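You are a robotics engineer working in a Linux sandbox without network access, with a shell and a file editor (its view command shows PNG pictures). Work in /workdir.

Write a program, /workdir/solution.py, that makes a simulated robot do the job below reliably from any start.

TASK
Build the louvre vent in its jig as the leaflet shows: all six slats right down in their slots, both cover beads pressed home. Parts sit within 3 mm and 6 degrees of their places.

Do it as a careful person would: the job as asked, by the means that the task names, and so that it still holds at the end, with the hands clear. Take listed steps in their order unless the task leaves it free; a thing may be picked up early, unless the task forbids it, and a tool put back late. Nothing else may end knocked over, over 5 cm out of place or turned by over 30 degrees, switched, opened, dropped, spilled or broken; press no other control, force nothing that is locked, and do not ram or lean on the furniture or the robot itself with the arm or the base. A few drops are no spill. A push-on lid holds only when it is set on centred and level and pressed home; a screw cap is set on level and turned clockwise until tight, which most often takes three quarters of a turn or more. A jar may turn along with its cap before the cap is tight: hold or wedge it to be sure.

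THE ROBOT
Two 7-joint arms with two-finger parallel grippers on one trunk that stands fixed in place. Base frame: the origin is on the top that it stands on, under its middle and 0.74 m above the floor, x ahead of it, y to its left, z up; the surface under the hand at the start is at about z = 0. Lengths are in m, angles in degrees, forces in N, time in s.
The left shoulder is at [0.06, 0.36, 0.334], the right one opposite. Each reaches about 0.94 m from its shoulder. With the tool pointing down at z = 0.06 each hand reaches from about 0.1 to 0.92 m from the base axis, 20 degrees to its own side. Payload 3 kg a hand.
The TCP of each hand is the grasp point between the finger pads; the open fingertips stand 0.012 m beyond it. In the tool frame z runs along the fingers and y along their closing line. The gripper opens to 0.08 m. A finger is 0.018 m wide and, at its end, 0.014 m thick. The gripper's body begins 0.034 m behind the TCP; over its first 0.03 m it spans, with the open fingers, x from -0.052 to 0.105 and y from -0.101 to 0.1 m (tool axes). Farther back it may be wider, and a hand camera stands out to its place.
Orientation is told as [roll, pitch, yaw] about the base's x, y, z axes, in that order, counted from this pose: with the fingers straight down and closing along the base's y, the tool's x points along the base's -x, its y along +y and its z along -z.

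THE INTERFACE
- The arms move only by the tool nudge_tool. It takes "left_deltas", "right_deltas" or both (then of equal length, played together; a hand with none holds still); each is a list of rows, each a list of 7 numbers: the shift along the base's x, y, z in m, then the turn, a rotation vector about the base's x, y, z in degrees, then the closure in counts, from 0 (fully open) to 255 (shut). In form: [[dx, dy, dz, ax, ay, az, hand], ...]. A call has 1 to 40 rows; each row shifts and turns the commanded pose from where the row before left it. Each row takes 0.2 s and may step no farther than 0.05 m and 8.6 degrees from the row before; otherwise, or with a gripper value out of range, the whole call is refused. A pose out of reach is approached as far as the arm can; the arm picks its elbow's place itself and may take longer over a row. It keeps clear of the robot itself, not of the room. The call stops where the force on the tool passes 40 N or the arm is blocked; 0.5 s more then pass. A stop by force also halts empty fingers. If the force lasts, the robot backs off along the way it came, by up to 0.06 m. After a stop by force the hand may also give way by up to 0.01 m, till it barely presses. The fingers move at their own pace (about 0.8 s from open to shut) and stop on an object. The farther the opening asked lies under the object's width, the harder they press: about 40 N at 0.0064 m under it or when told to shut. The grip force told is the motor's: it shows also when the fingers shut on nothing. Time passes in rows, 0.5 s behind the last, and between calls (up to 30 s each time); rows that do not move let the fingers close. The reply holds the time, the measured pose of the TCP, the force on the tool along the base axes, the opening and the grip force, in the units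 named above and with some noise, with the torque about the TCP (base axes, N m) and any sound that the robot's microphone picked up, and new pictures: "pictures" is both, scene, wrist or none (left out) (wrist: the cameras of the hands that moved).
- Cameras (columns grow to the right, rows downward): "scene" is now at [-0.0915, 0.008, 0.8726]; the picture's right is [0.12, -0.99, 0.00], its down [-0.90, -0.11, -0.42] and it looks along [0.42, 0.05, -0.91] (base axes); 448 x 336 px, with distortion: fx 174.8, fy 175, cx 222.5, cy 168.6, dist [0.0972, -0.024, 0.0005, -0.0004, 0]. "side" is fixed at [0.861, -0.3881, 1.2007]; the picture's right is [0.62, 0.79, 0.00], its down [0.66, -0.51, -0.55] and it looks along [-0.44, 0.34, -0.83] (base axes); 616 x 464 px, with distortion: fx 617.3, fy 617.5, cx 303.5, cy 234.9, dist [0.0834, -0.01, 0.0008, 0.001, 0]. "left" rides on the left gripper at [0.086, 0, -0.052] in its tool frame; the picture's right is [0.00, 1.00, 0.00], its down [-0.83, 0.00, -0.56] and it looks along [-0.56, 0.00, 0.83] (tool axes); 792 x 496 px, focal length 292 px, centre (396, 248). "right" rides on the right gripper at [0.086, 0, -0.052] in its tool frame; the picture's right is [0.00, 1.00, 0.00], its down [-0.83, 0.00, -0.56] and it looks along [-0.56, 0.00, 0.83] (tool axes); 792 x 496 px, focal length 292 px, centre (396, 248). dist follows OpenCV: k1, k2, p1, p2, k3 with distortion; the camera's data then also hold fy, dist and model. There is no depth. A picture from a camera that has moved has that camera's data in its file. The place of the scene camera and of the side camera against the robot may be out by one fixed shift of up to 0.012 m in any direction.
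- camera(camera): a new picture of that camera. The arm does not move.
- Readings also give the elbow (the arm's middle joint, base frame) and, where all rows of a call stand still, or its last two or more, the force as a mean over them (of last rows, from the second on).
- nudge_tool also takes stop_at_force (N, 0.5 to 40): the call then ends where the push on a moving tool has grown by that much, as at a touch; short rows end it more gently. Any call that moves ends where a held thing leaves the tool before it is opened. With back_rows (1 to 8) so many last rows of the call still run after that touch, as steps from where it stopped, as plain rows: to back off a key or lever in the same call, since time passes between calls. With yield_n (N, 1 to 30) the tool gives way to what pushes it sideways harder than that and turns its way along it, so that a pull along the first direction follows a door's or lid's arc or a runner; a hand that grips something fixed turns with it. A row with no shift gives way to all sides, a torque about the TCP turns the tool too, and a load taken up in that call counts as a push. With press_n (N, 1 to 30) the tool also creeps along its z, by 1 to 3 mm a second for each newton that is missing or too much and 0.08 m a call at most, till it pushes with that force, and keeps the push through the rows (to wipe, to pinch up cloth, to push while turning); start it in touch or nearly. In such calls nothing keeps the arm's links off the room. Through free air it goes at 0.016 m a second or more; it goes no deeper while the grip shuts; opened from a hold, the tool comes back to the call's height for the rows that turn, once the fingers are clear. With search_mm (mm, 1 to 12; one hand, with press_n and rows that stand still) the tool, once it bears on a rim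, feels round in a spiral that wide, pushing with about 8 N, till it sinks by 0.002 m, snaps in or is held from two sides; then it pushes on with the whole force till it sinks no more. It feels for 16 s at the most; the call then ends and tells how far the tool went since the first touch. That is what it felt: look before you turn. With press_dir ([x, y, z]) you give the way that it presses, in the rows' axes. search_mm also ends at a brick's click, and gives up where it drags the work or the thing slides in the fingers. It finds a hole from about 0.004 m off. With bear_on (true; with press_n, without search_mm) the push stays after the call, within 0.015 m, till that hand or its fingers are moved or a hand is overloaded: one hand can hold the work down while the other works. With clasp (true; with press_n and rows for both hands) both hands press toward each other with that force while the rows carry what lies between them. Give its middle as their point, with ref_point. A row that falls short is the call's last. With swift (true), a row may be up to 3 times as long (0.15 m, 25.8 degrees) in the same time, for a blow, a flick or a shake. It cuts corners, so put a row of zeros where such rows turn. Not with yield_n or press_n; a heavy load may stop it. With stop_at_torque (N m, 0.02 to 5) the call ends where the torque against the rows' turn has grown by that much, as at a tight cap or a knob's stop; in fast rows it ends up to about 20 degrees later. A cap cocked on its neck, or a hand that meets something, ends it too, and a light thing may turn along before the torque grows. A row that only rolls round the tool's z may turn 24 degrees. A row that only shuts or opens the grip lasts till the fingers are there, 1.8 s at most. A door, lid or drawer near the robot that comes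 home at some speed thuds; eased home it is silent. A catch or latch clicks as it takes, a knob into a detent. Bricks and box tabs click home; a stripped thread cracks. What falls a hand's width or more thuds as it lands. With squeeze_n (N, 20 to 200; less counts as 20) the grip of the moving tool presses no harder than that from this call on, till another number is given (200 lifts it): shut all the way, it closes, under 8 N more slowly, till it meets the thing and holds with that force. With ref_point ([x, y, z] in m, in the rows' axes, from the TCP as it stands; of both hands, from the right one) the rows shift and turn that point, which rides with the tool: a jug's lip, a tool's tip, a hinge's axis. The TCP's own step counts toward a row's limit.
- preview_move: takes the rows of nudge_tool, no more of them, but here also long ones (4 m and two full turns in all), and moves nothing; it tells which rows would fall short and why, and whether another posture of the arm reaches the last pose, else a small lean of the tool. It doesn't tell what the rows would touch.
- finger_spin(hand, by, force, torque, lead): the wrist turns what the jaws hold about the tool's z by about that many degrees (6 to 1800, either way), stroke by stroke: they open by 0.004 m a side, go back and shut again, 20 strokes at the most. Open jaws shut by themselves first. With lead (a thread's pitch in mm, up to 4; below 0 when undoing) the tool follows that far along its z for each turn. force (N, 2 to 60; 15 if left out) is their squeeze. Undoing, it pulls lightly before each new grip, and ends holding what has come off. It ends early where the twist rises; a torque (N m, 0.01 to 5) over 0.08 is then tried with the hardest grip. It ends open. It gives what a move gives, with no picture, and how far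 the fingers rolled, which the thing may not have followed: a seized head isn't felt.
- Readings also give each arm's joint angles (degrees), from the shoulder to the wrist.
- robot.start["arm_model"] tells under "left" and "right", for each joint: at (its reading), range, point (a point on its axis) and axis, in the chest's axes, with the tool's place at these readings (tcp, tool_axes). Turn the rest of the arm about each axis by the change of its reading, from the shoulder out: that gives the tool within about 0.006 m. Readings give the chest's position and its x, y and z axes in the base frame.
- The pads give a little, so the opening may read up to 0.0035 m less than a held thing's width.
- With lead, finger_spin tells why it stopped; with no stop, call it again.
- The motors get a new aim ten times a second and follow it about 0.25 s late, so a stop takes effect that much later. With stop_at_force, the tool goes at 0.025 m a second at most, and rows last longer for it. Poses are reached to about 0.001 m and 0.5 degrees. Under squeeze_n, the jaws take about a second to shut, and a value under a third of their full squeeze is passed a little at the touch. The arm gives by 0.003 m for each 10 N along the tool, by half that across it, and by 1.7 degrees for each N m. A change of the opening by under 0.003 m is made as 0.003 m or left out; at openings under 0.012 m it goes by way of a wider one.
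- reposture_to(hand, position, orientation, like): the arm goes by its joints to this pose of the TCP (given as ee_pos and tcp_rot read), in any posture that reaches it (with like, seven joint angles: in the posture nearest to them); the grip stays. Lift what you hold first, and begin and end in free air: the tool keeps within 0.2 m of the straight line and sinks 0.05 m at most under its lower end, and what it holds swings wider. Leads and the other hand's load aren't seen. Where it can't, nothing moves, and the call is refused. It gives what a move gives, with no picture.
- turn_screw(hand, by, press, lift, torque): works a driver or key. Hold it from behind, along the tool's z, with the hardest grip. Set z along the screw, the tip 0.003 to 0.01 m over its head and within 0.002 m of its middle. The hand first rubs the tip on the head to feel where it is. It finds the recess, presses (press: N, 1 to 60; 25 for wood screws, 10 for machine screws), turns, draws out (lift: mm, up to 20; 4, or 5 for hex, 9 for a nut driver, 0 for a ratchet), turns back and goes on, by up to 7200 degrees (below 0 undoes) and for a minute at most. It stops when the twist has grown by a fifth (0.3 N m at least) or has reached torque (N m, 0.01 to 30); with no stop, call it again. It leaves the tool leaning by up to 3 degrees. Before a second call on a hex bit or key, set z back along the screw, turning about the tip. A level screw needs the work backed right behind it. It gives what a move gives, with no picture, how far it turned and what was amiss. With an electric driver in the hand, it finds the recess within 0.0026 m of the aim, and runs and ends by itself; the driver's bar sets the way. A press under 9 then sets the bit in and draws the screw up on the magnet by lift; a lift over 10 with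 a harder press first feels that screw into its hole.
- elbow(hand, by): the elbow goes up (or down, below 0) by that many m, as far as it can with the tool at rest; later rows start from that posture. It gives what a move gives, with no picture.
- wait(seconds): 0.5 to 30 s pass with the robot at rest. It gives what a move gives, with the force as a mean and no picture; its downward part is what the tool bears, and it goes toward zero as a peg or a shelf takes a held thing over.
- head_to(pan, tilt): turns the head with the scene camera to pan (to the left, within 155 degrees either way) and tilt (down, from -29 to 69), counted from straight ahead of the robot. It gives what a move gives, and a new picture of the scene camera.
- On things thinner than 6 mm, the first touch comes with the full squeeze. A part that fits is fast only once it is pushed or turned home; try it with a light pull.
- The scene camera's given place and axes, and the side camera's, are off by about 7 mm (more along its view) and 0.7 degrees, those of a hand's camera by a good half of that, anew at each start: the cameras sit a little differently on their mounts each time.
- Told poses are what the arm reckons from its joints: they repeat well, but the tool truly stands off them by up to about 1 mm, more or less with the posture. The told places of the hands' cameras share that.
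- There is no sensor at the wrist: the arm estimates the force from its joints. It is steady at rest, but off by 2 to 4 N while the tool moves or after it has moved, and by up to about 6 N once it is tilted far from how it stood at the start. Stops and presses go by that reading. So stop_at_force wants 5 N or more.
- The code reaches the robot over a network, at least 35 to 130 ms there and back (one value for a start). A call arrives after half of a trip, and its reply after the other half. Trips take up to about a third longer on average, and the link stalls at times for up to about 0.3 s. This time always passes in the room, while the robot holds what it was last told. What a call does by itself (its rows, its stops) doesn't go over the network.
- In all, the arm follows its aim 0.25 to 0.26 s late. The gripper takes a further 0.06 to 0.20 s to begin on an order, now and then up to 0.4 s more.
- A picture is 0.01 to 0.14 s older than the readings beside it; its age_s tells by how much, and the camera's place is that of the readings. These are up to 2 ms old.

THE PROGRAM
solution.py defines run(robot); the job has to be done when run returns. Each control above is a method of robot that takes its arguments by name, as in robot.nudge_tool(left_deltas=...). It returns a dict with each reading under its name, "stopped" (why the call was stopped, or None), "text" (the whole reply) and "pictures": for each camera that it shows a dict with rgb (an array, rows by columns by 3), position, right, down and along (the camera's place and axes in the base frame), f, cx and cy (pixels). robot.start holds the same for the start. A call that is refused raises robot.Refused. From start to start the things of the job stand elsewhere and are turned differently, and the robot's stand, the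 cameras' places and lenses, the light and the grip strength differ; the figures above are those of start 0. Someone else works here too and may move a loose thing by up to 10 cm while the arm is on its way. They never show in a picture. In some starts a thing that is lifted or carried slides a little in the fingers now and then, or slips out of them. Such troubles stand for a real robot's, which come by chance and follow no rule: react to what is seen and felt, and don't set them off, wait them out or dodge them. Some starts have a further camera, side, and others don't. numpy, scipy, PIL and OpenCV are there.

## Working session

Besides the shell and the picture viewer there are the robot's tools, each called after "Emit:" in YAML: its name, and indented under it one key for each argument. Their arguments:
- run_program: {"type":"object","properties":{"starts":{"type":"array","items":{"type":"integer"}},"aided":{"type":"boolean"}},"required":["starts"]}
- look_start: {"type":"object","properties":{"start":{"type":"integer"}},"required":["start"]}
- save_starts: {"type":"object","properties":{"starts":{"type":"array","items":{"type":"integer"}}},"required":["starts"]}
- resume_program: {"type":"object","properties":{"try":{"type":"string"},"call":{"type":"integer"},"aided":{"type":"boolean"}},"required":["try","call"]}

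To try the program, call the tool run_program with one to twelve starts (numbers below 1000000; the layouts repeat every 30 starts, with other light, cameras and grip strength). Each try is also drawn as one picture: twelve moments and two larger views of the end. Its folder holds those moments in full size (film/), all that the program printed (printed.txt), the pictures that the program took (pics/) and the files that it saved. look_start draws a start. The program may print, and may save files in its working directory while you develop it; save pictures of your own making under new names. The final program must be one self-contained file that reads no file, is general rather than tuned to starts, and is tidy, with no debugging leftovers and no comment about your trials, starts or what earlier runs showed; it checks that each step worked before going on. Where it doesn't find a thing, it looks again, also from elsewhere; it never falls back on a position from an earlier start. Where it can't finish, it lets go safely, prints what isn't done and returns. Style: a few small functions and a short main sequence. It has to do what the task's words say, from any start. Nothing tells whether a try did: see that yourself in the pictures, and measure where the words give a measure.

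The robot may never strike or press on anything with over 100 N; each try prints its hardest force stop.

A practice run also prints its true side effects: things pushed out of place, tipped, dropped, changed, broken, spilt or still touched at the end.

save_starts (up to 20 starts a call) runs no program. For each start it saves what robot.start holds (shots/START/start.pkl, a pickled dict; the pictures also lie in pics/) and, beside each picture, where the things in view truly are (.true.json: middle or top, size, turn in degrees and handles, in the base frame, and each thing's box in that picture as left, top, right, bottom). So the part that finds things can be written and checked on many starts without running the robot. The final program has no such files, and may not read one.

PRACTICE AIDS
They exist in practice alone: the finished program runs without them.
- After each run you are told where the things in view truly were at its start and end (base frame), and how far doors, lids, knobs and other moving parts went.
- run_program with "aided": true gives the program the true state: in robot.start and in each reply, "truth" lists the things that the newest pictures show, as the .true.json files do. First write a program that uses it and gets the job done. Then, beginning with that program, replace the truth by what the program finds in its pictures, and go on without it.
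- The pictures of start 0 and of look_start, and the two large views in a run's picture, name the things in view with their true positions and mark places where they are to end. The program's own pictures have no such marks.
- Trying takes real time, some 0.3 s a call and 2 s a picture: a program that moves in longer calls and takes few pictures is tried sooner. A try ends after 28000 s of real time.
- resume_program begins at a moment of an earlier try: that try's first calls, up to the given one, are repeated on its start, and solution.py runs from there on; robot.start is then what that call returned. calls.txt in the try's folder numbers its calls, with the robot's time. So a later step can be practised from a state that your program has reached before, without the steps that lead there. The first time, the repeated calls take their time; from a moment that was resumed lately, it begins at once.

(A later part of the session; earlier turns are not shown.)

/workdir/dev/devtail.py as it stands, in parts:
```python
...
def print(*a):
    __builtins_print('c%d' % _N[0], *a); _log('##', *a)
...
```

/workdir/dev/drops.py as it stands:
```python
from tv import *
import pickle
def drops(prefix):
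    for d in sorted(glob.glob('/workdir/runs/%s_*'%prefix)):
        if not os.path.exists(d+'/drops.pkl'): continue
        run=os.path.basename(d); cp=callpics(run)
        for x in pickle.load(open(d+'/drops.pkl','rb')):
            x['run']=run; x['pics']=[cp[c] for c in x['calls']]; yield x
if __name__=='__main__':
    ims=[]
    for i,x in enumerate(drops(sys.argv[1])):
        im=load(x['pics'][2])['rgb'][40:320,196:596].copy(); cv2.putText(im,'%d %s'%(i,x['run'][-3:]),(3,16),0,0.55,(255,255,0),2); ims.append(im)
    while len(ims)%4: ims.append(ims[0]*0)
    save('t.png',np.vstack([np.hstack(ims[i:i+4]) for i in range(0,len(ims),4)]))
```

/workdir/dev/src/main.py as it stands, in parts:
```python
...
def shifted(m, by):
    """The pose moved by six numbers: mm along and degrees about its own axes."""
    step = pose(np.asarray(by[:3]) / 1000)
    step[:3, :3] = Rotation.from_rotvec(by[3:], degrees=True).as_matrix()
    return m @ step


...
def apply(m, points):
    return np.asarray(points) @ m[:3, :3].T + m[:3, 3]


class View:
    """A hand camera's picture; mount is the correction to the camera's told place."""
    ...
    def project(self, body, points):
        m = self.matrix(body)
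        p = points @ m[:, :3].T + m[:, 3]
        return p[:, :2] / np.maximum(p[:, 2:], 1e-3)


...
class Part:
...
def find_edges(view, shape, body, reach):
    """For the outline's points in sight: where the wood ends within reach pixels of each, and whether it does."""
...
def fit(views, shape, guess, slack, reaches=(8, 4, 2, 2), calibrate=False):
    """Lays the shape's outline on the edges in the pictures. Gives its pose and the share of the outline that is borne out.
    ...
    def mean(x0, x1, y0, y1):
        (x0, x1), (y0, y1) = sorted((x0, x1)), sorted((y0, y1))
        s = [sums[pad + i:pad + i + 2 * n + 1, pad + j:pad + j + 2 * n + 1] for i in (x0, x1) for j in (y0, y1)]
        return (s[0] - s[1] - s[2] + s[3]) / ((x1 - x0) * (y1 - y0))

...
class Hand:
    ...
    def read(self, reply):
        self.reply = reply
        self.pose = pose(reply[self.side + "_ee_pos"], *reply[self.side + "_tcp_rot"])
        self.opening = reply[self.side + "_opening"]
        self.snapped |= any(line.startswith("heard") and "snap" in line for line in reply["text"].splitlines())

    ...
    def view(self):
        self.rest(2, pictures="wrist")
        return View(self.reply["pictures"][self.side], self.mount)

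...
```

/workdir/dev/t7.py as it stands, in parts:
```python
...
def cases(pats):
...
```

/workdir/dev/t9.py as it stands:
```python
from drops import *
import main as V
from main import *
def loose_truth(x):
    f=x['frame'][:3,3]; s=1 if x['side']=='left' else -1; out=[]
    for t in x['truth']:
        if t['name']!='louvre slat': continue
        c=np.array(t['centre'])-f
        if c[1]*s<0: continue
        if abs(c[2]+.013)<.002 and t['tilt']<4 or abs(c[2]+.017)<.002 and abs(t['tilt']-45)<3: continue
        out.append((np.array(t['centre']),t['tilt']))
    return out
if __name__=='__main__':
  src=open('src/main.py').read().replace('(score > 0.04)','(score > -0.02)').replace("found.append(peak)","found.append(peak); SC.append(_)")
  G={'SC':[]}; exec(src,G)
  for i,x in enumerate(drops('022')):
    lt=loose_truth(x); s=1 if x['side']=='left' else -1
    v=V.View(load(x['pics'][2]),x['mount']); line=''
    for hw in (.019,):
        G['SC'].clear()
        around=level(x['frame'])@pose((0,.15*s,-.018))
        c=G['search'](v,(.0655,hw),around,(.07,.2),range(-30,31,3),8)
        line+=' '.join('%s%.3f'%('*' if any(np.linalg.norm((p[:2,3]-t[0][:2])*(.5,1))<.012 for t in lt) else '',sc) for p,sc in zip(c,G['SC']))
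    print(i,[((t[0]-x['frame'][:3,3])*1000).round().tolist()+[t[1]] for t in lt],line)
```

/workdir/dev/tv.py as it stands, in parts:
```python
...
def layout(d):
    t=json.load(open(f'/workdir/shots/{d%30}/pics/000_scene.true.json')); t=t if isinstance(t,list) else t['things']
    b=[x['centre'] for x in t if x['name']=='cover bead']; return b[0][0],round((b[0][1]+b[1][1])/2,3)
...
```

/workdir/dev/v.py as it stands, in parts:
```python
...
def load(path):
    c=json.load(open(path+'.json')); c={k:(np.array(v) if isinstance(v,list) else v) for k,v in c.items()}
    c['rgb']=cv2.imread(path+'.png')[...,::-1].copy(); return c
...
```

```bash
cd /workdir/dev; cat t7.py; cat kin.py | head -60; cat v.py
```

```text
from tv import *
import pickle,re,main as V
def cases(pats):
    for d in sorted(sum((glob.glob('/workdir/runs/'+p) for p in pats),[])):
        run=os.path.basename(d); cp=callpics(run); F=pickle.load(open(d+'/fits.pkl','rb')); seen=set(); fr=np.zeros(3)
        for l in open(d+'/log.txt'):
            m=re.search(r'fit (\w+) \[([\d, ]+)\] sup.* at \[(.*?)\] \[(.*?)\] ERR \[(.*?)\].*tilt (\d+)',l)
            if not m: continue
            calls=[int(c) for c in m.group(2).split(',')]; at=np.array(m.group(3).split(),float); err=np.array(m.group(5).split(),float); name=m.group(1)
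            if name=='frame': fr=err; continue
            if (name,*calls) in seen: continue
            seen.add((name,*calls))
            f=[f for f in F if f['calls']==calls and f['name']==name][0]
            kind=name+(' held' if at[2]>(80 if name=='slat' else 55) else ' rest')+(' low' if name=='bead' and 55<at[2]<75 else '')
            yield run,kind,[load(cp[c]) for c in calls],f,f['pose'][:3,3]-err/1000,fr
def feats(pic):
    r,g,b=cv2.GaussianBlur(pic['rgb'].astype(np.float32),(0,0),0.7).transpose(2,0,1)
    return {'wood':r-.7*b,'t150':450*(r-b)/(r+b+150),'t300':600*(r-b)/(r+b+300),'t.85':400*(r-.85*b)/(r+b+150),'log':110*np.log((r-.7*b).clip(0)+30)}
if __name__=='__main__':
    R={}
    for run,kind,pics,f,true,fr in cases(sys.argv[1:]):
        vs=[V.View(p,f['mount']) for p in pics]; fs=[feats(p) for p in pics]
        for k in fs[0]:
            for v,x in zip(vs,fs): v.wood=x[k]
            sl=[8,3,1,.5,.3,2] if kind=='slat rest' else f['slack']
            p,s=V.fit(vs,getattr(V,f['name'].upper()),f['guess'],sl,*f['a'])
            R.setdefault((kind,k),[]).append([s,*((p[:3,3]-true)*1000-fr)])
    for k in sorted(R):
        r=np.array(R[k]); print(k,len(r),'sup',np.percentile(r[:,0],[0,5,25,50]),'mean',r[:,1:].mean(0),'sd',r[:,1:].std(0))
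import numpy as np,pickle
from scipy.spatial.transform import Rotation as Rot
from scipy.optimize import least_squares
np.set_printoptions(suppress=True,linewidth=200,precision=3)
S=pickle.load(open('/workdir/shots/1/start.pkl','rb'))
R0=np.diag([-1.,1.,-1.])
def fk(side,q):
    m=S['arm_model'][side]; R=np.eye(3); t=np.array([0,0,.334]); pts=[]
    for a,p,d in zip(m['axis'],m['point'],np.radians(np.array(q)-m['at'])):
        p=np.array(p); pts.append(R@p+t)
        r=Rot.from_rotvec(np.array(a)*d).as_matrix(); t=t+R@(p-r@p); R=R@r
    return R@m['tcp']+t, R@np.array(m['tool_axes']).T@R0, np.array(pts)
def ik(side,p,r,q0,fix=None):
    lo,hi=np.array(S['arm_model'][side]['range']).T
    def f(q):
        a,b,_=fk(side,q); return np.r_[(a-p)*1000,Rot.from_matrix(b@r.as_matrix().T).as_rotvec(degrees=True)*5,(q-q0)*0.002, [] if fix is None else [(q[fix[0]]-fix[1])]]
    s=least_squares(f,np.clip(q0,lo+1,hi-1),bounds=(lo,hi)); return s.x,np.linalg.norm(s.fun[:6])
if __name__=='__main__':
    for q in ([-46,-50,106,129,37,67,32],[-54,-24,99,171,78,25,-31],[-67,-36,128,120,14,66,51],[-20,-12,41,166,20,24,3]):
        p,R,pts=fk('left',q); print(q,p,'elbow',pts[3],'wrist',pts[5])
    for tgt in ([.31,.265,.067],[.31,.365,.067],[.31,.365,.12],[.31,.415,.067]):
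      print(tgt)
      for sg in (1,-1):
        q=np.array([-54*sg,-24,99*sg,171,78*sg,25,-31*sg])
        for q5 in (30,45,60,75,90,105):
            q,e=ik('left',np.array(tgt),Rot.identity(),q,(4,sg*q5)); pts=fk('left',q)[2]
            print('  ',q.round(),round(e,1),'elbow',pts[3],'wrist',pts[5])
import cv2,json,numpy as np
def load(path):
    c=json.load(open(path+'.json')); c={k:(np.array(v) if isinstance(v,list) else v) for k,v in c.items()}
    c['rgb']=cv2.imread(path+'.png')[...,::-1].copy(); return c
def proj(c,P):
    d=np.asarray(P,float)-c['position']; x=d@c['right']; y=d@c['down']; z=d@c['along']
    x=x/z;y=y/z
    if 'dist' in c:
        k1,k2,p1,p2,k3=c['dist']; r=x*x+y*y; g=1+k1*r+k2*r*r+k3*r**3
        x,y=x*g+2*p1*x*y+p2*(r+2*x*x), y*g+p1*(r+2*y*y)+2*p2*x*y
    return np.stack([c['cx']+c['f']*x,c['cy']+c.get('fy',c['f'])*y],-1)
def back(c,uv,axis=2,val=0.056):
    uv=np.asarray(uv,float)
    d=c['along']+((uv[...,:1]-c['cx'])*c['right']+(uv[...,1:]-c['cy'])*c['down'])/c['f']
    t=(val-c['position'][axis])/d[...,axis]
    return c['position']+d*t[...,None]
def ortho(c,o,u,v,w,h,res):
    a,b=np.meshgrid(np.arange(int(w/res))*res,np.arange(int(h/res))*res)
    P=np.array(o)+a[...,None]*np.array(u)+b[...,None]*np.array(v)
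    m=proj(c,P).astype(np.float32)
    return cv2.remap(c['rgb'],m[...,0],m[...,1],cv2.INTER_CUBIC)
def save(n,im): cv2.imwrite(n,np.ascontiguousarray(im[...,::-1]))
```

```bash
cd /workdir/dev; cat > t11.py <<'EOF'
from t7 import *
def ends_seen(view, part, body):
    points, normal, at, sharp = V.find_edges(view, part, body, 2)
    miss = np.abs(((view.project(body, points) - at) * normal).sum(1))
    e=np.abs(points[:, 0]) > part.half[0] - 0.002
    return np.sum((sharp & (miss < 1.2))[e])/12
R=[]
for run,kind,pics,f,true,fr in cases(['021_*','022_*']):
    if kind!='slat rest': continue
    v=V.View(pics[0],f['mount']); row=[]
    for dz in (0,.012,-.012):
        cam=V.shifted(v.told,v.mount)[:3,3]; g=f['guess'].copy(); top=V.apply(g,(0,0,.018)); g[:3,3]+=(top-cam)*dz/(top-cam)[2]
        p,s=V.fit([v],V.SLAT,g,[8,3,1,.5,.3,2])
        row+=[s,ends_seen(v,V.SLAT,p),*((p[:3,3]-true)*1000-fr)[:1]]
    R.append(row)
    if row[1]<.9 or row[4]>.55 or row[7]>.55: print(run,f['calls'],np.array(row))
R=np.array(R); print(len(R)); print(R.mean(0)); print(R.std(0)); print(R.min(0)); print(R.max(0))
EOF
python3 t11.py
```

```text
021_start120 [21] [ 1.    1.   -0.    0.79  0.   -0.3   0.95  2.5   5.18]
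021_start120 [36] [ 1.    3.   -0.    0.82  0.   -0.2   0.88  2.   -2.05]
021_start120 [51] [ 0.95  3.   -0.33  0.75  1.08 -3.95  0.78  1.92 -5.41]
021_start121 [21] [ 1.    3.    0.44  0.88  1.75 -4.67  0.94  2.5   5.44]
021_start121 [68] [ 0.99  0.5  -0.02  0.89  0.    2.52  0.56  0.5   4.9 ]
021_start121 [84] [ 0.96  0.5   0.22  0.88  0.    0.56  0.44  0.   -0.01]
021_start121 [111] [ 0.94  0.5  -0.62  0.85  0.    0.12  0.51  0.5   4.45]
021_start121 [138] [ 0.98  0.5   0.78  0.88  0.    0.31  0.47  0.   -0.61]
021_start121 [164] [ 0.82  0.5  -0.45  0.52  0.    0.79  0.5   0.5   4.53]
021_start121 [165] [ 0.99  0.5  -0.28  0.9   0.    1.66  0.87  2.    4.6 ]
021_start121 [193] [0.6  0.5  0.53 0.53 0.   2.49 0.47 0.5  5.43]
021_start121 [194] [1.   2.5  0.64 0.89 0.   1.92 0.93 2.25 5.49]
021_start121 [209] [ 0.66  0.5  -0.36  0.5   0.    0.54  0.66  0.5   4.63]
021_start121 [216] [ 0.51  0.5  -0.01  0.45  0.    0.47  0.38  0.5   5.05]
021_start121 [218] [ 0.69  0.5  -0.14  0.43  0.    4.38  0.62  0.5   4.9 ]
021_start121 [223] [ 0.59  0.5  -0.16  0.52  0.    2.3   0.47  0.5   4.74]
021_start121 [225] [ 0.41  0.5  -0.18  0.4   0.    0.3   0.3   0.5   4.76]
021_start121 [230] [0.72 0.67 0.24 0.51 0.   4.24 0.36 0.5  4.95]
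021_start121 [232] [0.72 0.5  0.35 0.49 0.   2.54 0.35 0.5  5.04]
021_start121 [237] [0.6  1.   0.31 0.5  0.   2.28 0.76 1.5  4.98]
021_start121 [239] [0.48 1.   0.43 0.53 0.   0.38 0.37 1.   0.05]
021_start121 [244] [ 0.43  0.5   0.08  0.38  0.    0.47  0.3   0.   -0.16]
021_start121 [246] [0.68 0.5  0.1  0.45 0.   0.43 0.52 0.5  5.01]
021_start122 [36] [1.   3.   0.3  0.83 0.   1.01 0.95 2.5  5.41]
021_start122 [57] [1.   3.   0.01 0.82 1.5  0.16 0.91 2.33 4.93]
021_start123 [36] [ 1.    3.    0.12  0.95  0.5  -4.49  0.9   2.   -0.85]
021_start123 [51] [ 1.    3.    0.01  0.95  1.92 -4.67  0.89  2.   -1.22]
021_start123 [68] [0.99 3.   0.07 0.82 0.   0.53 0.9  2.25 5.31]
021_start124 [68] [ 0.97  2.5  -0.73  0.94  1.92 -5.38  0.75  1.33 -3.75]
021_start124 [83] [ 0.98  3.   -0.22  0.89  1.42  0.82  0.87  2.17  4.46]
021_start124 [98] [ 0.97  1.   -0.31  0.95  0.5  -4.85  0.85  1.92 -2.55]
021_start125 [36] [ 1.    1.    0.19  0.83  0.   -0.02  0.79  1.67  5.34]
021_start125 [51] [ 1.    3.   -0.09  0.88  0.    0.01  0.95  2.5   5.26]
021_start126 [21] [ 1.    3.   -0.3   0.89  1.42 -0.6   0.89  2.25  5.28]
021_start126 [36] [ 1.    3.   -0.25  0.89  0.   -0.57  0.93  2.5   5.15]
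021_start126 [83] [ 0.98  3.   -0.11  0.85  0.    0.03  0.92  2.5   5.21]
021_start126 [98] [ 1.    3.   -0.11  0.84  1.25 -0.19  0.89  2.08  5.33]
021_start127 [98] [0.97 3.   0.02 0.85 1.42 1.6  0.88 2.08 5.45]
021_start128 [51] [ 0.99  3.    0.72  0.93  0.5  -4.28  0.85  2.   -1.3 ]
021_start129 [21] [1.   3.   0.38 0.89 0.   0.54 0.82 1.58 2.38]
021_start129 [36] [1.   3.   0.2  0.87 1.42 0.99 0.9  2.42 5.  ]
021_start129 [51] [ 0.97  3.    0.13  0.92  1.83 -4.67  0.86  1.83 -5.25]
021_start130 [21] [ 1.    1.   -0.02  0.95  0.    0.18  0.93  2.5   5.32]
021_start130 [79] [0.98 1.   0.3  0.88 0.   0.73 0.85 1.58 4.74]
021_start130 [94] [0.98 2.75 0.43 0.83 1.25 0.83 0.91 2.08 4.7 ]
021_start130 [102] [ 0.6   3.    0.91  0.44  0.92 -0.59  0.55  2.   -0.45]
021_start130 [104] [0.56 3.   0.93 0.88 0.   0.72 0.47 2.   0.28]
021_start130 [109] [ 0.57  3.    1.32  0.88  0.75  0.74  0.52  2.   -1.71]
021_start130 [111] [0.62 2.83 0.74 0.57 1.75 0.21 0.54 2.5  5.47]
021_start130 [116] [ 0.99  2.92  0.82  0.94  1.92 -3.77  0.86  1.75  1.25]
021_start132 [36] [ 1.    3.    0.1   0.89  0.    0.33  0.85  1.75 -0.48]
021_start132 [51] [ 1.    3.    0.42  0.91  1.33  0.14  0.86  1.92 -1.59]
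021_start132 [68] [ 1.    3.    0.01  0.88  1.42 -0.42  0.82  1.67  2.24]
022_start140 [20] [ 1.    3.    0.1   0.88  0.5  -4.25  0.95  2.5  -4.26]
022_start141 [20] [ 0.97  3.    0.3   0.88  0.5  -4.12  0.93  2.5  -3.9 ]
022_start141 [60] [ 1.    3.    0.2   0.9   1.92 -3.89  0.95  2.5   4.35]
022_start142 [20] [ 1.    3.   -0.2   0.9   0.5  -4.63  0.95  2.5  -4.38]
022_start143 [20] [ 1.    3.   -0.2   0.83  0.    0.44  0.95  2.5   4.18]
022_start143 [34] [ 0.98  3.    1.4   0.88  1.92 -3.22  0.88  2.33  5.84]
022_start144 [20] [ 1.    1.   -0.    0.9   0.5  -4.38  0.95  2.5   4.37]
022_start144 [60] [ 0.93  1.    1.    0.84  0.5  -2.99  0.81  1.5   4.93]
022_start145 [69] [ 0.56  3.    1.1   0.43  1.83 -3.31  0.59  2.5   5.19]
022_start145 [72] [ 0.54  2.83  1.    0.55  2.   -3.62  0.52  2.5   5.06]
022_start146 [34] [ 0.95  3.    1.1   0.83  1.92 -3.67  0.93  2.5  -2.83]
022_start146 [47] [ 0.97  3.    0.1   0.89  1.83 -4.55  0.7   2.5  -3.91]
022_start147 [20] [ 1.    3.   -0.1   0.9   1.92 -4.43  0.94  2.5   4.52]
022_start147 [34] [ 1.    3.    0.3   0.9   1.83 -4.54  0.95  2.5  -3.96]
022_start148 [20] [ 1.    3.    1.1   0.86  1.75 -3.71  0.93  2.5  -2.69]
022_start148 [33] [ 0.97  3.    0.3   0.88  1.75 -4.7   0.92  2.5  -3.31]
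022_start148 [60] [ 0.94  3.   -0.2   0.82  1.92 -4.49  0.88  2.5  -4.7 ]
022_start149 [20] [ 1.    3.   -0.2   0.83  1.67 -4.63  0.89  1.92  4.57]
022_start149 [48] [ 0.62  3.   -0.1   0.48  1.83 -4.55  0.62  2.5   4.5 ]
022_start149 [51] [ 0.83  2.   -0.2   0.73  0.92 -4.55  0.66  2.5   4.21]
022_start149 [58] [ 0.86  2.    0.    0.74  0.83 -4.32  0.8   1.5   4.62]
022_start149 [60] [ 0.65  3.    0.1   0.56  0.5  -4.33  0.6   2.5   4.49]
022_start149 [61] [ 0.62  3.   -0.1   0.46  1.75 -4.64  0.63  2.5   4.18]
022_start149 [68] [ 0.62  3.   -0.2   0.51  1.83 -4.65  0.64  2.5   4.09]
022_start149 [71] [ 0.63  3.   -0.2   0.48  1.75 -4.79  0.66  2.5   4.33]
022_start149 [78] [ 0.78  2.    0.1   0.68  0.83 -4.16  0.63  2.5   4.61]
022_start149 [80] [ 0.65  3.    0.2   0.56  2.08 -4.45  0.6   0.5   4.68]
022_start149 [81] [ 0.84  1.83 -0.1   0.72  0.5  -4.46  0.62  2.5   4.29]
022_start149 [88] [ 0.8   2.    0.3   0.68  0.83 -4.    0.66  2.5   4.74]
022_start149 [91] [ 0.84  2.    0.1   0.73  0.83 -4.27  0.64  2.5   4.37]
022_start149 [97] [ 0.55  2.   -0.1   0.55  2.   -4.8   0.57  1.5   4.45]
022_start149 [98] [ 0.65  3.   -0.1   0.47  1.75 -4.81  0.59  2.5   4.16]
022_start149 [101] [ 0.84  2.   -0.1   0.71  0.83 -4.32  0.68  2.5   4.54]
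022_start150 [20] [ 1.    3.    0.5   0.87  0.5  -4.02  0.95  2.5   4.82]
022_start150 [45] [ 0.96  1.   -0.6   0.9   0.5  -4.9   0.92  2.5   3.68]
022_start151 [20] [ 0.93  2.67 -0.3   0.88  0.5  -4.71  0.81  1.5   4.32]
022_start151 [60] [ 0.89  3.    0.8   0.78  0.5  -3.76  0.84  2.5  -3.45]
164
[ 0.89  1.68  0.12  0.78  0.56 -1.84  0.71  1.22  2.89]
[0.17 0.97 0.44 0.15 0.66 2.52 0.18 0.93 3.23]
[ 0.41  0.5  -0.73  0.38  0.   -5.38  0.3   0.   -5.41]
[1.   3.   2.   0.95 2.08 4.5  0.95 2.5  6.12]
```

```bash
cd /workdir/dev; python3 - <<'EOF'
s=open('t11.py').read()
s=s.replace("""    e=np.abs(points[:, 0]) > part.half[0] - 0.002
    return np.sum((sharp & (miss < 1.2))[e])/12""","""    return min(np.mean((sharp & (miss < 1.2))[e * points[:, 0] > part.half[0] - 0.002]) for e in (-1,1))""")
s=s.replace("row[1]<.9 or row[4]>.55 or row[7]>.55","row[1]<.6 or row[4]>.3 or row[7]>.3")
open('t11.py','w').write(s)
EOF
python3 t11.py 2>&1 | tail -70
```

```text
021_start122 [57] [1.   1.   0.01 0.82 0.5  0.16 0.91 0.56 4.93]
021_start123 [36] [ 1.    1.    0.12  0.95   nan -4.49  0.9   0.67 -0.85]
021_start123 [51] [ 1.    1.    0.01  0.95  0.56 -4.67  0.89  0.67 -1.22]
021_start123 [68] [0.99 1.   0.07 0.82 0.   0.53 0.9  0.5  5.31]
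021_start124 [68] [ 0.97  1.   -0.73  0.94  0.83 -5.38  0.75  0.39 -3.75]
021_start124 [83] [ 0.98  1.   -0.22  0.89  0.44  0.82  0.87  0.44  4.46]
021_start124 [98] [ 0.97  1.   -0.31  0.95   nan -4.85  0.85  0.61 -2.55]
021_start125 [36] [ 1.    1.    0.19  0.83  0.   -0.02  0.79  0.44  5.34]
021_start125 [51] [ 1.    1.   -0.09  0.88  0.    0.01  0.95  0.67  5.26]
021_start126 [21] [ 1.    1.   -0.3   0.89  0.44 -0.6   0.89  0.5   5.28]
021_start126 [36] [ 1.    1.   -0.25  0.89  0.   -0.57  0.93  0.67  5.15]
021_start126 [83] [ 0.98  1.   -0.11  0.85  0.    0.03  0.92  0.67  5.21]
021_start126 [98] [ 1.    1.   -0.11  0.84  0.33 -0.19  0.89  0.39  5.33]
021_start127 [98] [0.97 1.   0.02 0.85 0.56 1.6  0.88 0.39 5.45]
021_start128 [51] [ 0.99  1.    0.72  0.93   nan -4.28  0.85  0.67 -1.3 ]
021_start129 [21] [1.   1.   0.38 0.89  nan 0.54 0.82 0.39 2.38]
021_start129 [36] [1.   1.   0.2  0.87 0.44 0.99 0.9  0.61 5.  ]
021_start129 [51] [ 0.97  1.    0.13  0.92  0.5  -4.67  0.86  0.22 -5.25]
021_start130 [21] [ 1.    1.   -0.02  0.95   nan  0.18  0.93  0.67  5.32]
021_start130 [79] [0.98 1.   0.3  0.88  nan 0.73 0.85 0.39 4.74]
021_start130 [94] [0.98 0.83 0.43 0.83 0.39 0.83 0.91 0.61 4.7 ]
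021_start130 [102] [ 0.6   1.    0.91  0.44  0.11 -0.59  0.55  0.67 -0.45]
021_start130 [104] [0.56 1.   0.93 0.88  nan 0.72 0.47 0.67 0.28]
021_start130 [109] [ 0.57  1.    1.32  0.88  0.09  0.74  0.52  0.67 -1.71]
021_start130 [111] [0.62 0.89 0.74 0.57 0.61 0.21 0.54 0.67 5.47]
021_start130 [116] [ 0.99  0.94  0.82  0.94  0.62 -3.77  0.86  0.56  1.25]
021_start132 [36] [ 1.    1.    0.1   0.89   nan  0.33  0.85  0.56 -0.48]
021_start132 [51] [ 1.    1.    0.42  0.91  0.58  0.14  0.86  0.61 -1.59]
021_start132 [68] [ 1.    1.    0.01  0.88  0.5  -0.42  0.82  0.44  2.24]
022_start140 [20] [ 1.    1.    0.1   0.88  0.   -4.25  0.95  0.67 -4.26]
022_start141 [20] [ 0.97  1.    0.3   0.88  0.   -4.12  0.93  0.67 -3.9 ]
022_start141 [60] [ 1.    1.    0.2   0.9   0.28 -3.89  0.95  0.67  4.35]
022_start142 [20] [ 1.    1.   -0.2   0.9   0.   -4.63  0.95  0.67 -4.38]
022_start143 [20] [ 1.    1.   -0.2   0.83  0.    0.44  0.95  0.67  4.18]
022_start143 [34] [ 0.98  1.    1.4   0.88  0.28 -3.22  0.88  0.56  5.84]
022_start144 [20] [ 1.    1.   -0.    0.9   0.   -4.38  0.95  0.67  4.37]
022_start144 [60] [ 0.93  1.    1.    0.84  0.   -2.99  0.81  0.33  4.93]
022_start145 [69] [ 0.56  1.    1.1   0.43  0.22 -3.31  0.59  0.67  5.19]
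022_start145 [72] [ 0.54  0.89  1.    0.55  0.33 -3.62  0.52  0.67  5.06]
022_start146 [34] [ 0.95  1.    1.1   0.83  0.28 -3.67  0.93  0.67 -2.83]
022_start146 [47] [ 0.97  1.    0.1   0.89  0.22 -4.55  0.7   0.67 -3.91]
022_start147 [20] [ 1.    1.   -0.1   0.9   0.28 -4.43  0.94  0.67  4.52]
022_start147 [34] [ 1.    1.    0.3   0.9   0.22 -4.54  0.95  0.67 -3.96]
022_start148 [20] [ 1.    1.    1.1   0.86  0.17 -3.71  0.93  0.67 -2.69]
022_start148 [33] [ 0.97  1.    0.3   0.88  0.17 -4.7   0.92  0.67 -3.31]
022_start148 [60] [ 0.94  1.   -0.2   0.82  0.28 -4.49  0.88  0.67 -4.7 ]
022_start149 [48] [ 0.62  1.   -0.1   0.48  0.22 -4.55  0.62  0.67  4.5 ]
022_start149 [51] [ 0.83  0.33 -0.2   0.73  0.22 -4.55  0.66  0.67  4.21]
022_start149 [58] [ 0.86  0.33  0.    0.74  0.22 -4.32  0.8   0.33  4.62]
022_start149 [60] [ 0.65  1.    0.1   0.56  0.   -4.33  0.6   0.67  4.49]
022_start149 [61] [ 0.62  1.   -0.1   0.46  0.17 -4.64  0.63  0.67  4.18]
022_start149 [68] [ 0.62  1.   -0.2   0.51  0.22 -4.65  0.64  0.67  4.09]
022_start149 [71] [ 0.63  1.   -0.2   0.48  0.17 -4.79  0.66  0.67  4.33]
022_start149 [78] [ 0.78  0.33  0.1   0.68  0.22 -4.16  0.63  0.67  4.61]
022_start149 [80] [ 0.65  1.    0.2   0.56  0.39 -4.45  0.6   0.    4.68]
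022_start149 [81] [ 0.84  0.33 -0.1   0.72  0.   -4.46  0.62  0.67  4.29]
022_start149 [88] [ 0.8   0.33  0.3   0.68  0.22 -4.    0.66  0.67  4.74]
022_start149 [91] [ 0.84  0.33  0.1   0.73  0.22 -4.27  0.64  0.67  4.37]
022_start149 [97] [ 0.55  0.33 -0.1   0.55  0.33 -4.8   0.57  0.    4.45]
022_start149 [98] [ 0.65  1.   -0.1   0.47  0.17 -4.81  0.59  0.67  4.16]
022_start149 [101] [ 0.84  0.33 -0.1   0.71  0.22 -4.32  0.68  0.67  4.54]
022_start150 [20] [ 1.    1.    0.5   0.87  0.   -4.02  0.95  0.67  4.82]
022_start150 [45] [ 0.96  1.   -0.6   0.9   0.   -4.9   0.92  0.67  3.68]
022_start151 [20] [ 0.93  0.78 -0.3   0.88  0.   -4.71  0.81  0.33  4.32]
022_start151 [60] [ 0.89  1.    0.8   0.78  0.   -3.76  0.84  0.67 -3.45]
164
[ 0.89   nan  0.12  0.78   nan -1.84  0.71  0.26  2.89]
[0.17  nan 0.44 0.15  nan 2.52 0.18 0.3  3.23]
[ 0.41   nan -0.73  0.38   nan -5.38  0.3   0.   -5.41]
[1.    nan 2.   0.95  nan 4.5  0.95 0.67 6.12]
```

```bash
cd /workdir/dev; python3 - <<'EOF'
s=open('t11.py').read()
s=s.replace("""    return min(np.mean((sharp & (miss < 1.2))[e * points[:, 0] > part.half[0] - 0.002]) for e in (-1,1))""","""    return min(np.sum((sharp & (miss < 1.5))[e * normal[:, 1] > 0.8]) for e in (-1,1))""")
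s=s.replace("row[1]<.6 or row[4]>.3 or row[7]>.3","row[1]<4 or row[4]>1 or row[7]>1")
open('t11.py','w').write(s)
EOF
python3 t11.py 2>&1 | tail -50
```

```text
021_start121 [68] [ 0.99  0.   -0.02  0.89  0.    2.52  0.56  0.    4.9 ]
021_start121 [84] [ 0.96  0.    0.22  0.88  0.    0.56  0.44  0.   -0.01]
021_start121 [111] [ 0.94  0.   -0.62  0.85  0.    0.12  0.51  0.    4.45]
021_start121 [138] [ 0.98  0.    0.78  0.88  0.    0.31  0.47  0.   -0.61]
021_start121 [164] [ 0.82  0.   -0.45  0.52  0.    0.79  0.5   0.    4.53]
021_start121 [165] [ 0.99  0.   -0.28  0.9   0.    1.66  0.87  0.    4.6 ]
021_start121 [193] [0.6  0.   0.53 0.53 0.   2.49 0.47 0.   5.43]
021_start121 [194] [1.   0.   0.64 0.89 0.   1.92 0.93 0.   5.49]
021_start121 [209] [ 0.66  0.   -0.36  0.5   0.    0.54  0.66  0.    4.63]
021_start121 [216] [ 0.51  0.   -0.01  0.45  0.    0.47  0.38  0.    5.05]
021_start121 [218] [ 0.69  0.   -0.14  0.43  0.    4.38  0.62  0.    4.9 ]
021_start121 [223] [ 0.59  0.   -0.16  0.52  0.    2.3   0.47  0.    4.74]
021_start121 [225] [ 0.41  0.   -0.18  0.4   0.    0.3   0.3   0.    4.76]
021_start121 [230] [0.72 0.   0.24 0.51 0.   4.24 0.36 0.   4.95]
021_start121 [232] [0.72 0.   0.35 0.49 0.   2.54 0.35 0.   5.04]
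021_start121 [244] [ 0.43  0.    0.08  0.38  0.    0.47  0.3   0.   -0.16]
021_start121 [246] [0.68 0.   0.1  0.45 0.   0.43 0.52 0.   5.01]
021_start124 [68] [ 0.97  0.   -0.73  0.94  0.   -5.38  0.75  0.   -3.75]
164
[ 0.89  5.34  0.12  0.78  0.   -1.84  0.71  0.    2.89]
[0.17 1.87 0.44 0.15 0.   2.52 0.18 0.   3.23]
[ 0.41  0.   -0.73  0.38  0.   -5.38  0.3   0.   -5.41]
[1.   6.   2.   0.95 0.   4.5  0.95 0.   6.12]
```

```bash
cd /workdir/dev; time python3 t10.py; python3 drops.py 022
```

```text
0 [[150.0, -25.0, 63]] *0.85/1.00 y151 z-24 t58 | 0.39/0.43 y259 z16 t56 | 0.36/0.50 y106 z-14 t32 | 0.33/0.24 y149 z-17 t61 8s
1 [[-150.0, -25.0, 63]] *0.73/1.00 y-151 z-24 t58 | 0.41/0.18 y-220 z-27 t87 | 0.35/0.25 y-275 z0 t62 | 0.31/0.27 y-112 z-13 t47 8s
2 [[147.0, -24.0, 59]] *0.81/1.00 y147 z-23 t56 | 0.42/0.40 y262 z8 t86 | 0.38/0.44 y147 z-22 t56 | 0.36/0.51 y106 z-13 t33 9s
3 [[-336.0, -25.0, 116]] *0.84/0.88 y-335 z-25 t68 | 0.41/0.12 y-72 z-14 t76 | 0.39/0.41 y-112 z-15 t34 10s
4 [[241.0, -17.0, 90]] *0.88/0.93 y243 z-18 t88 | 0.42/0.47 y78 z-1 t71 | 0.35/0.51 y106 z-14 t33 10s
5 [[-263.0, -18.0, 90]] *0.80/0.96 y-264 z-18 t88 | 0.39/0.40 y-112 z-15 t33 | 0.37/0.39 y22 z-18 t36 10s
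6 [[63.0, -11.0, 90]] *0.84/0.91 y63 z-11 t87 | 0.40/0.50 y260 z15 t60 | 0.40/0.36 y65 z-29 t86 | 0.35/0.46 y112 z-15 t35 10s
7 [[-180.0, -0.0, 0]] 0.47/0.83 y63 z-10 t88 | 0.41/0.02 y23 z-21 t75 | 0.39/0.12 y53 z-14 t80 | 0.35/0.38 y-112 z-15 t33 10s
8 [[252.0, -18.0, 90]] *0.87/0.92 y252 z-17 t87 | 0.42/0.46 y78 z0 t72 | 0.34/0.51 y106 z-14 t33 10s
9 [[-85.0, -5.0, 62]] *0.72/0.89 y-84 z-5 t61 | 0.37/0.27 y-279 z-6 t65 | 0.32/0.23 y-99 z-22 t61 | 0.31/0.41 y-61 z-25 t61 10s
10 [] 0.46/0.45 y78 z0 t70 | 0.40/0.34 y69 z-29 t84 | 0.35/0.51 y102 z-11 t47 | 0.33/0.23 y19 z-1 t74 10s
11 [] 0.43/0.40 y-109 z-16 t23 | 0.31/0.51 y-364 z-12 t84 | 0.31/0.31 y-342 z6 t80 10s
12 [[153.0, -33.0, 90]] *0.58/0.60 y154 z-35 t80 | 0.52/0.02 y73 z-19 t76 | 0.49/0.21 y317 z-3 t75 | 0.49/0.22 y219 z-22 t83 10s
13 [[-161.0, -26.0, 65]] *0.76/0.92 y-161 z-26 t63 | 0.42/0.41 y-111 z-15 t33 | 0.37/0.05 y21 z-25 t60 | 0.36/0.06 y-47 z-15 t77 9s
14 [[152.0, -25.0, 63]] *0.81/1.00 y153 z-24 t60 | 0.35/0.51 y106 z-14 t33 | 0.30/0.19 y274 z-7 t79 10s
15 [[-225.0, -18.0, 90]] *0.83/0.96 y-226 z-17 t88 | 0.40/0.42 y-112 z-14 t33 | 0.30/0.27 y-342 z7 t80 10s
16 [[151.0, -25.0, 63]] *0.78/0.99 y152 z-24 t59 | 0.57/0.59 y73 z-17 t45 | 0.31/0.44 y154 z-24 t59 10s
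17 [[-156.0, -33.0, 90]] *0.77/0.66 y-158 z-32 t75 | 0.38/0.39 y-112 z-14 t33 | 0.36/0.24 y-274 z-0 t63 | 0.31/0.25 y-343 z5 t80 10s
18 [[158.0, -33.0, 90]] *0.65/0.56 y160 z-33 t76 | 0.38/0.31 y262 z7 t87 | 0.36/0.39 y108 z-15 t22 10s
19 [] 0.42/0.47 y78 z1 t70 | 0.37/0.42 y262 z8 t88 | 0.32/0.50 y106 z-13 t33 10s
20 [[-184.0, -1.0, 0]] 0.38/0.45 y-111 z-15 t33 | 0.36/0.26 y-274 z1 t63 | 0.30/0.35 y-230 z-33 t68 10s
21 [[155.0, -33.0, 90]] 0.58/0.65 y156 z-38 t68 | 0.49/0.46 y78 z0 t72 | 0.33/0.51 y106 z-14 t33 10s
22 [[-157.0, -33.0, 90]] *0.76/0.68 y-158 z-33 t75 | 0.42/0.37 y-112 z-15 t34 | 0.40/0.16 y21 z-23 t60 | 0.35/0.18 y-221 z-34 t72 10s
real	3m43.273s
user	3m37.670s
sys	0m0.301s
```

View /workdir/dev/t.png

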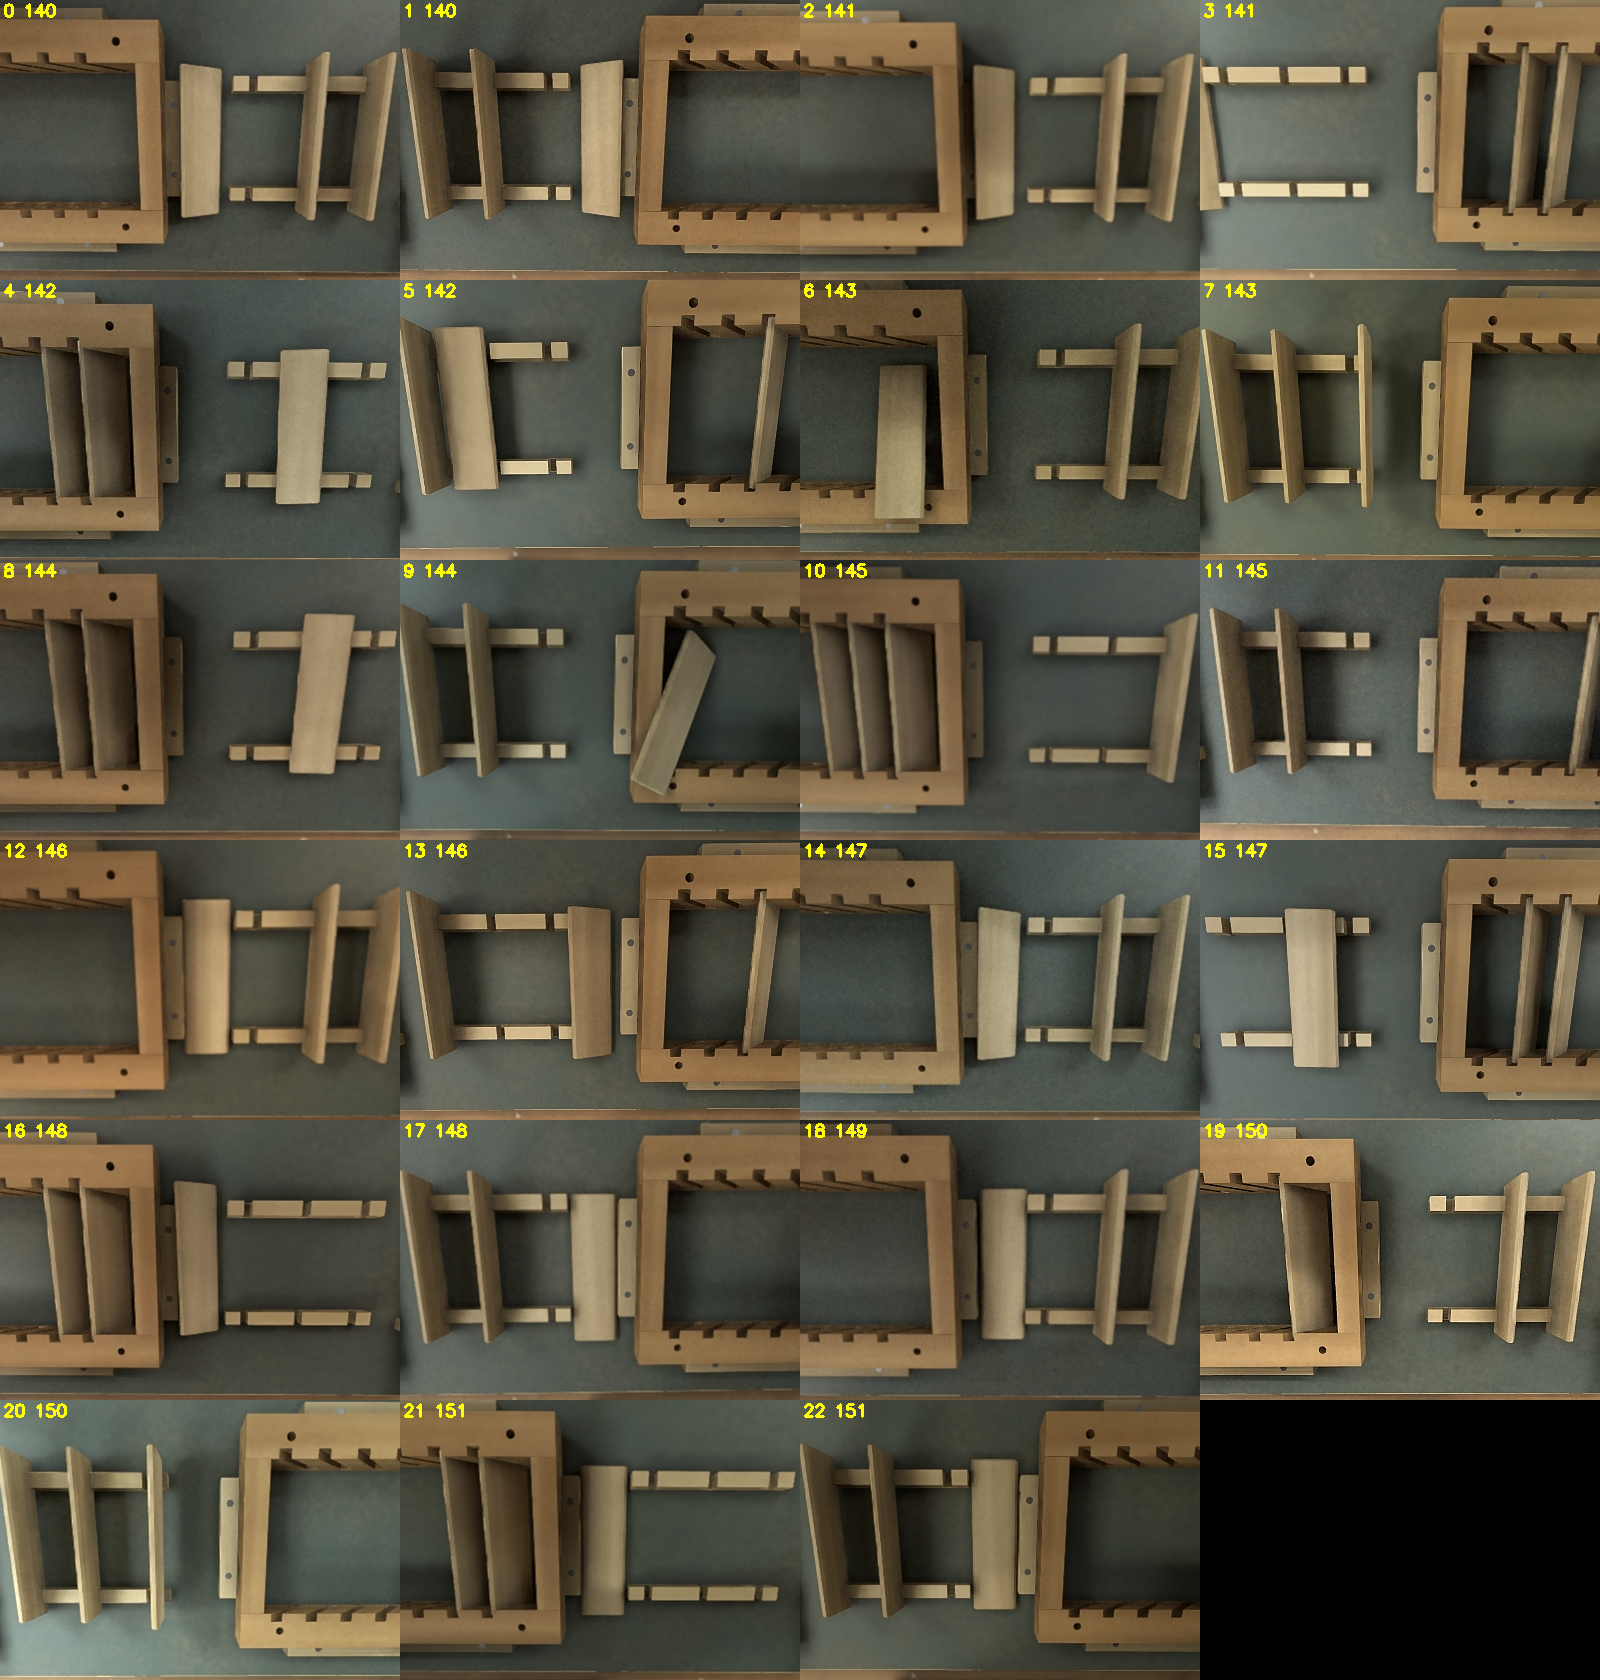

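```bash
cd /workdir; python3 - <<'EOF'
import json
for d in (1,2,3,4,5,6):
    t=json.load(open(f'shots/{d}/pics/000_scene.true.json')); t=t if isinstance(t,list) else t['things']
    print(d,[(x['name'],x['centre'],x['size'],x.get('tilt')) for x in t if 'slat' not in x['name'] and 'bead' not in x['name']])
EOF
cd dev; python3 - <<'EOF'
from tv import *
for d in range(1,30): print(d,layout(d),end='; ')
EOF
```

```text
1 [('louvre vent leaflet', [0.559, -0.038, 0.133], [0.42, 0.193, 0.265], 0)]
2 [('louvre vent leaflet', [0.576, -0.082, 0.133], [0.42, 0.193, 0.265], 0), ('louvre frame', [0.31, 0.02, 0.038], [0.236, 0.178, 0.036], 0), ('louvre vent kit board', [0.31, 0.02, 0.018], [0.86, 0.265, 0.036], 0)]
1 (0.31, 0.02); 2 (0.31, 0.02); 3 (0.36, 0.07); 4 (0.36, 0.02); 5 (0.31, 0.02); 6 (0.36, 0.07); 7 (0.31, 0.12); 8 (0.31, 0.02); 9 (0.36, 0.07); 10 (0.36, 0.02); 11 (0.36, 0.07); 12 (0.36, 0.07); 13 (0.36, -0.08); 14 (0.36, 0.12); 15 (0.31, 0.02); 16 (0.31, 0.02); 17 (0.36, 0.07); 18 (0.36, -0.08); 19 (0.31, 0.02); 20 (0.36, 0.12); 21 (0.31, 0.02); 22 (0.31, 0.02); 23 (0.36, 0.02); 24 (0.31, 0.02); 25 (0.36, 0.07); 26 (0.36, 0.07); 27 (0.36, 0.07); 28 (0.31, -0.08); 29 (0.36, 0.07); Traceback (most recent call last):
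  File "<stdin>", line 4, in <module>
KeyError: 'size'
```

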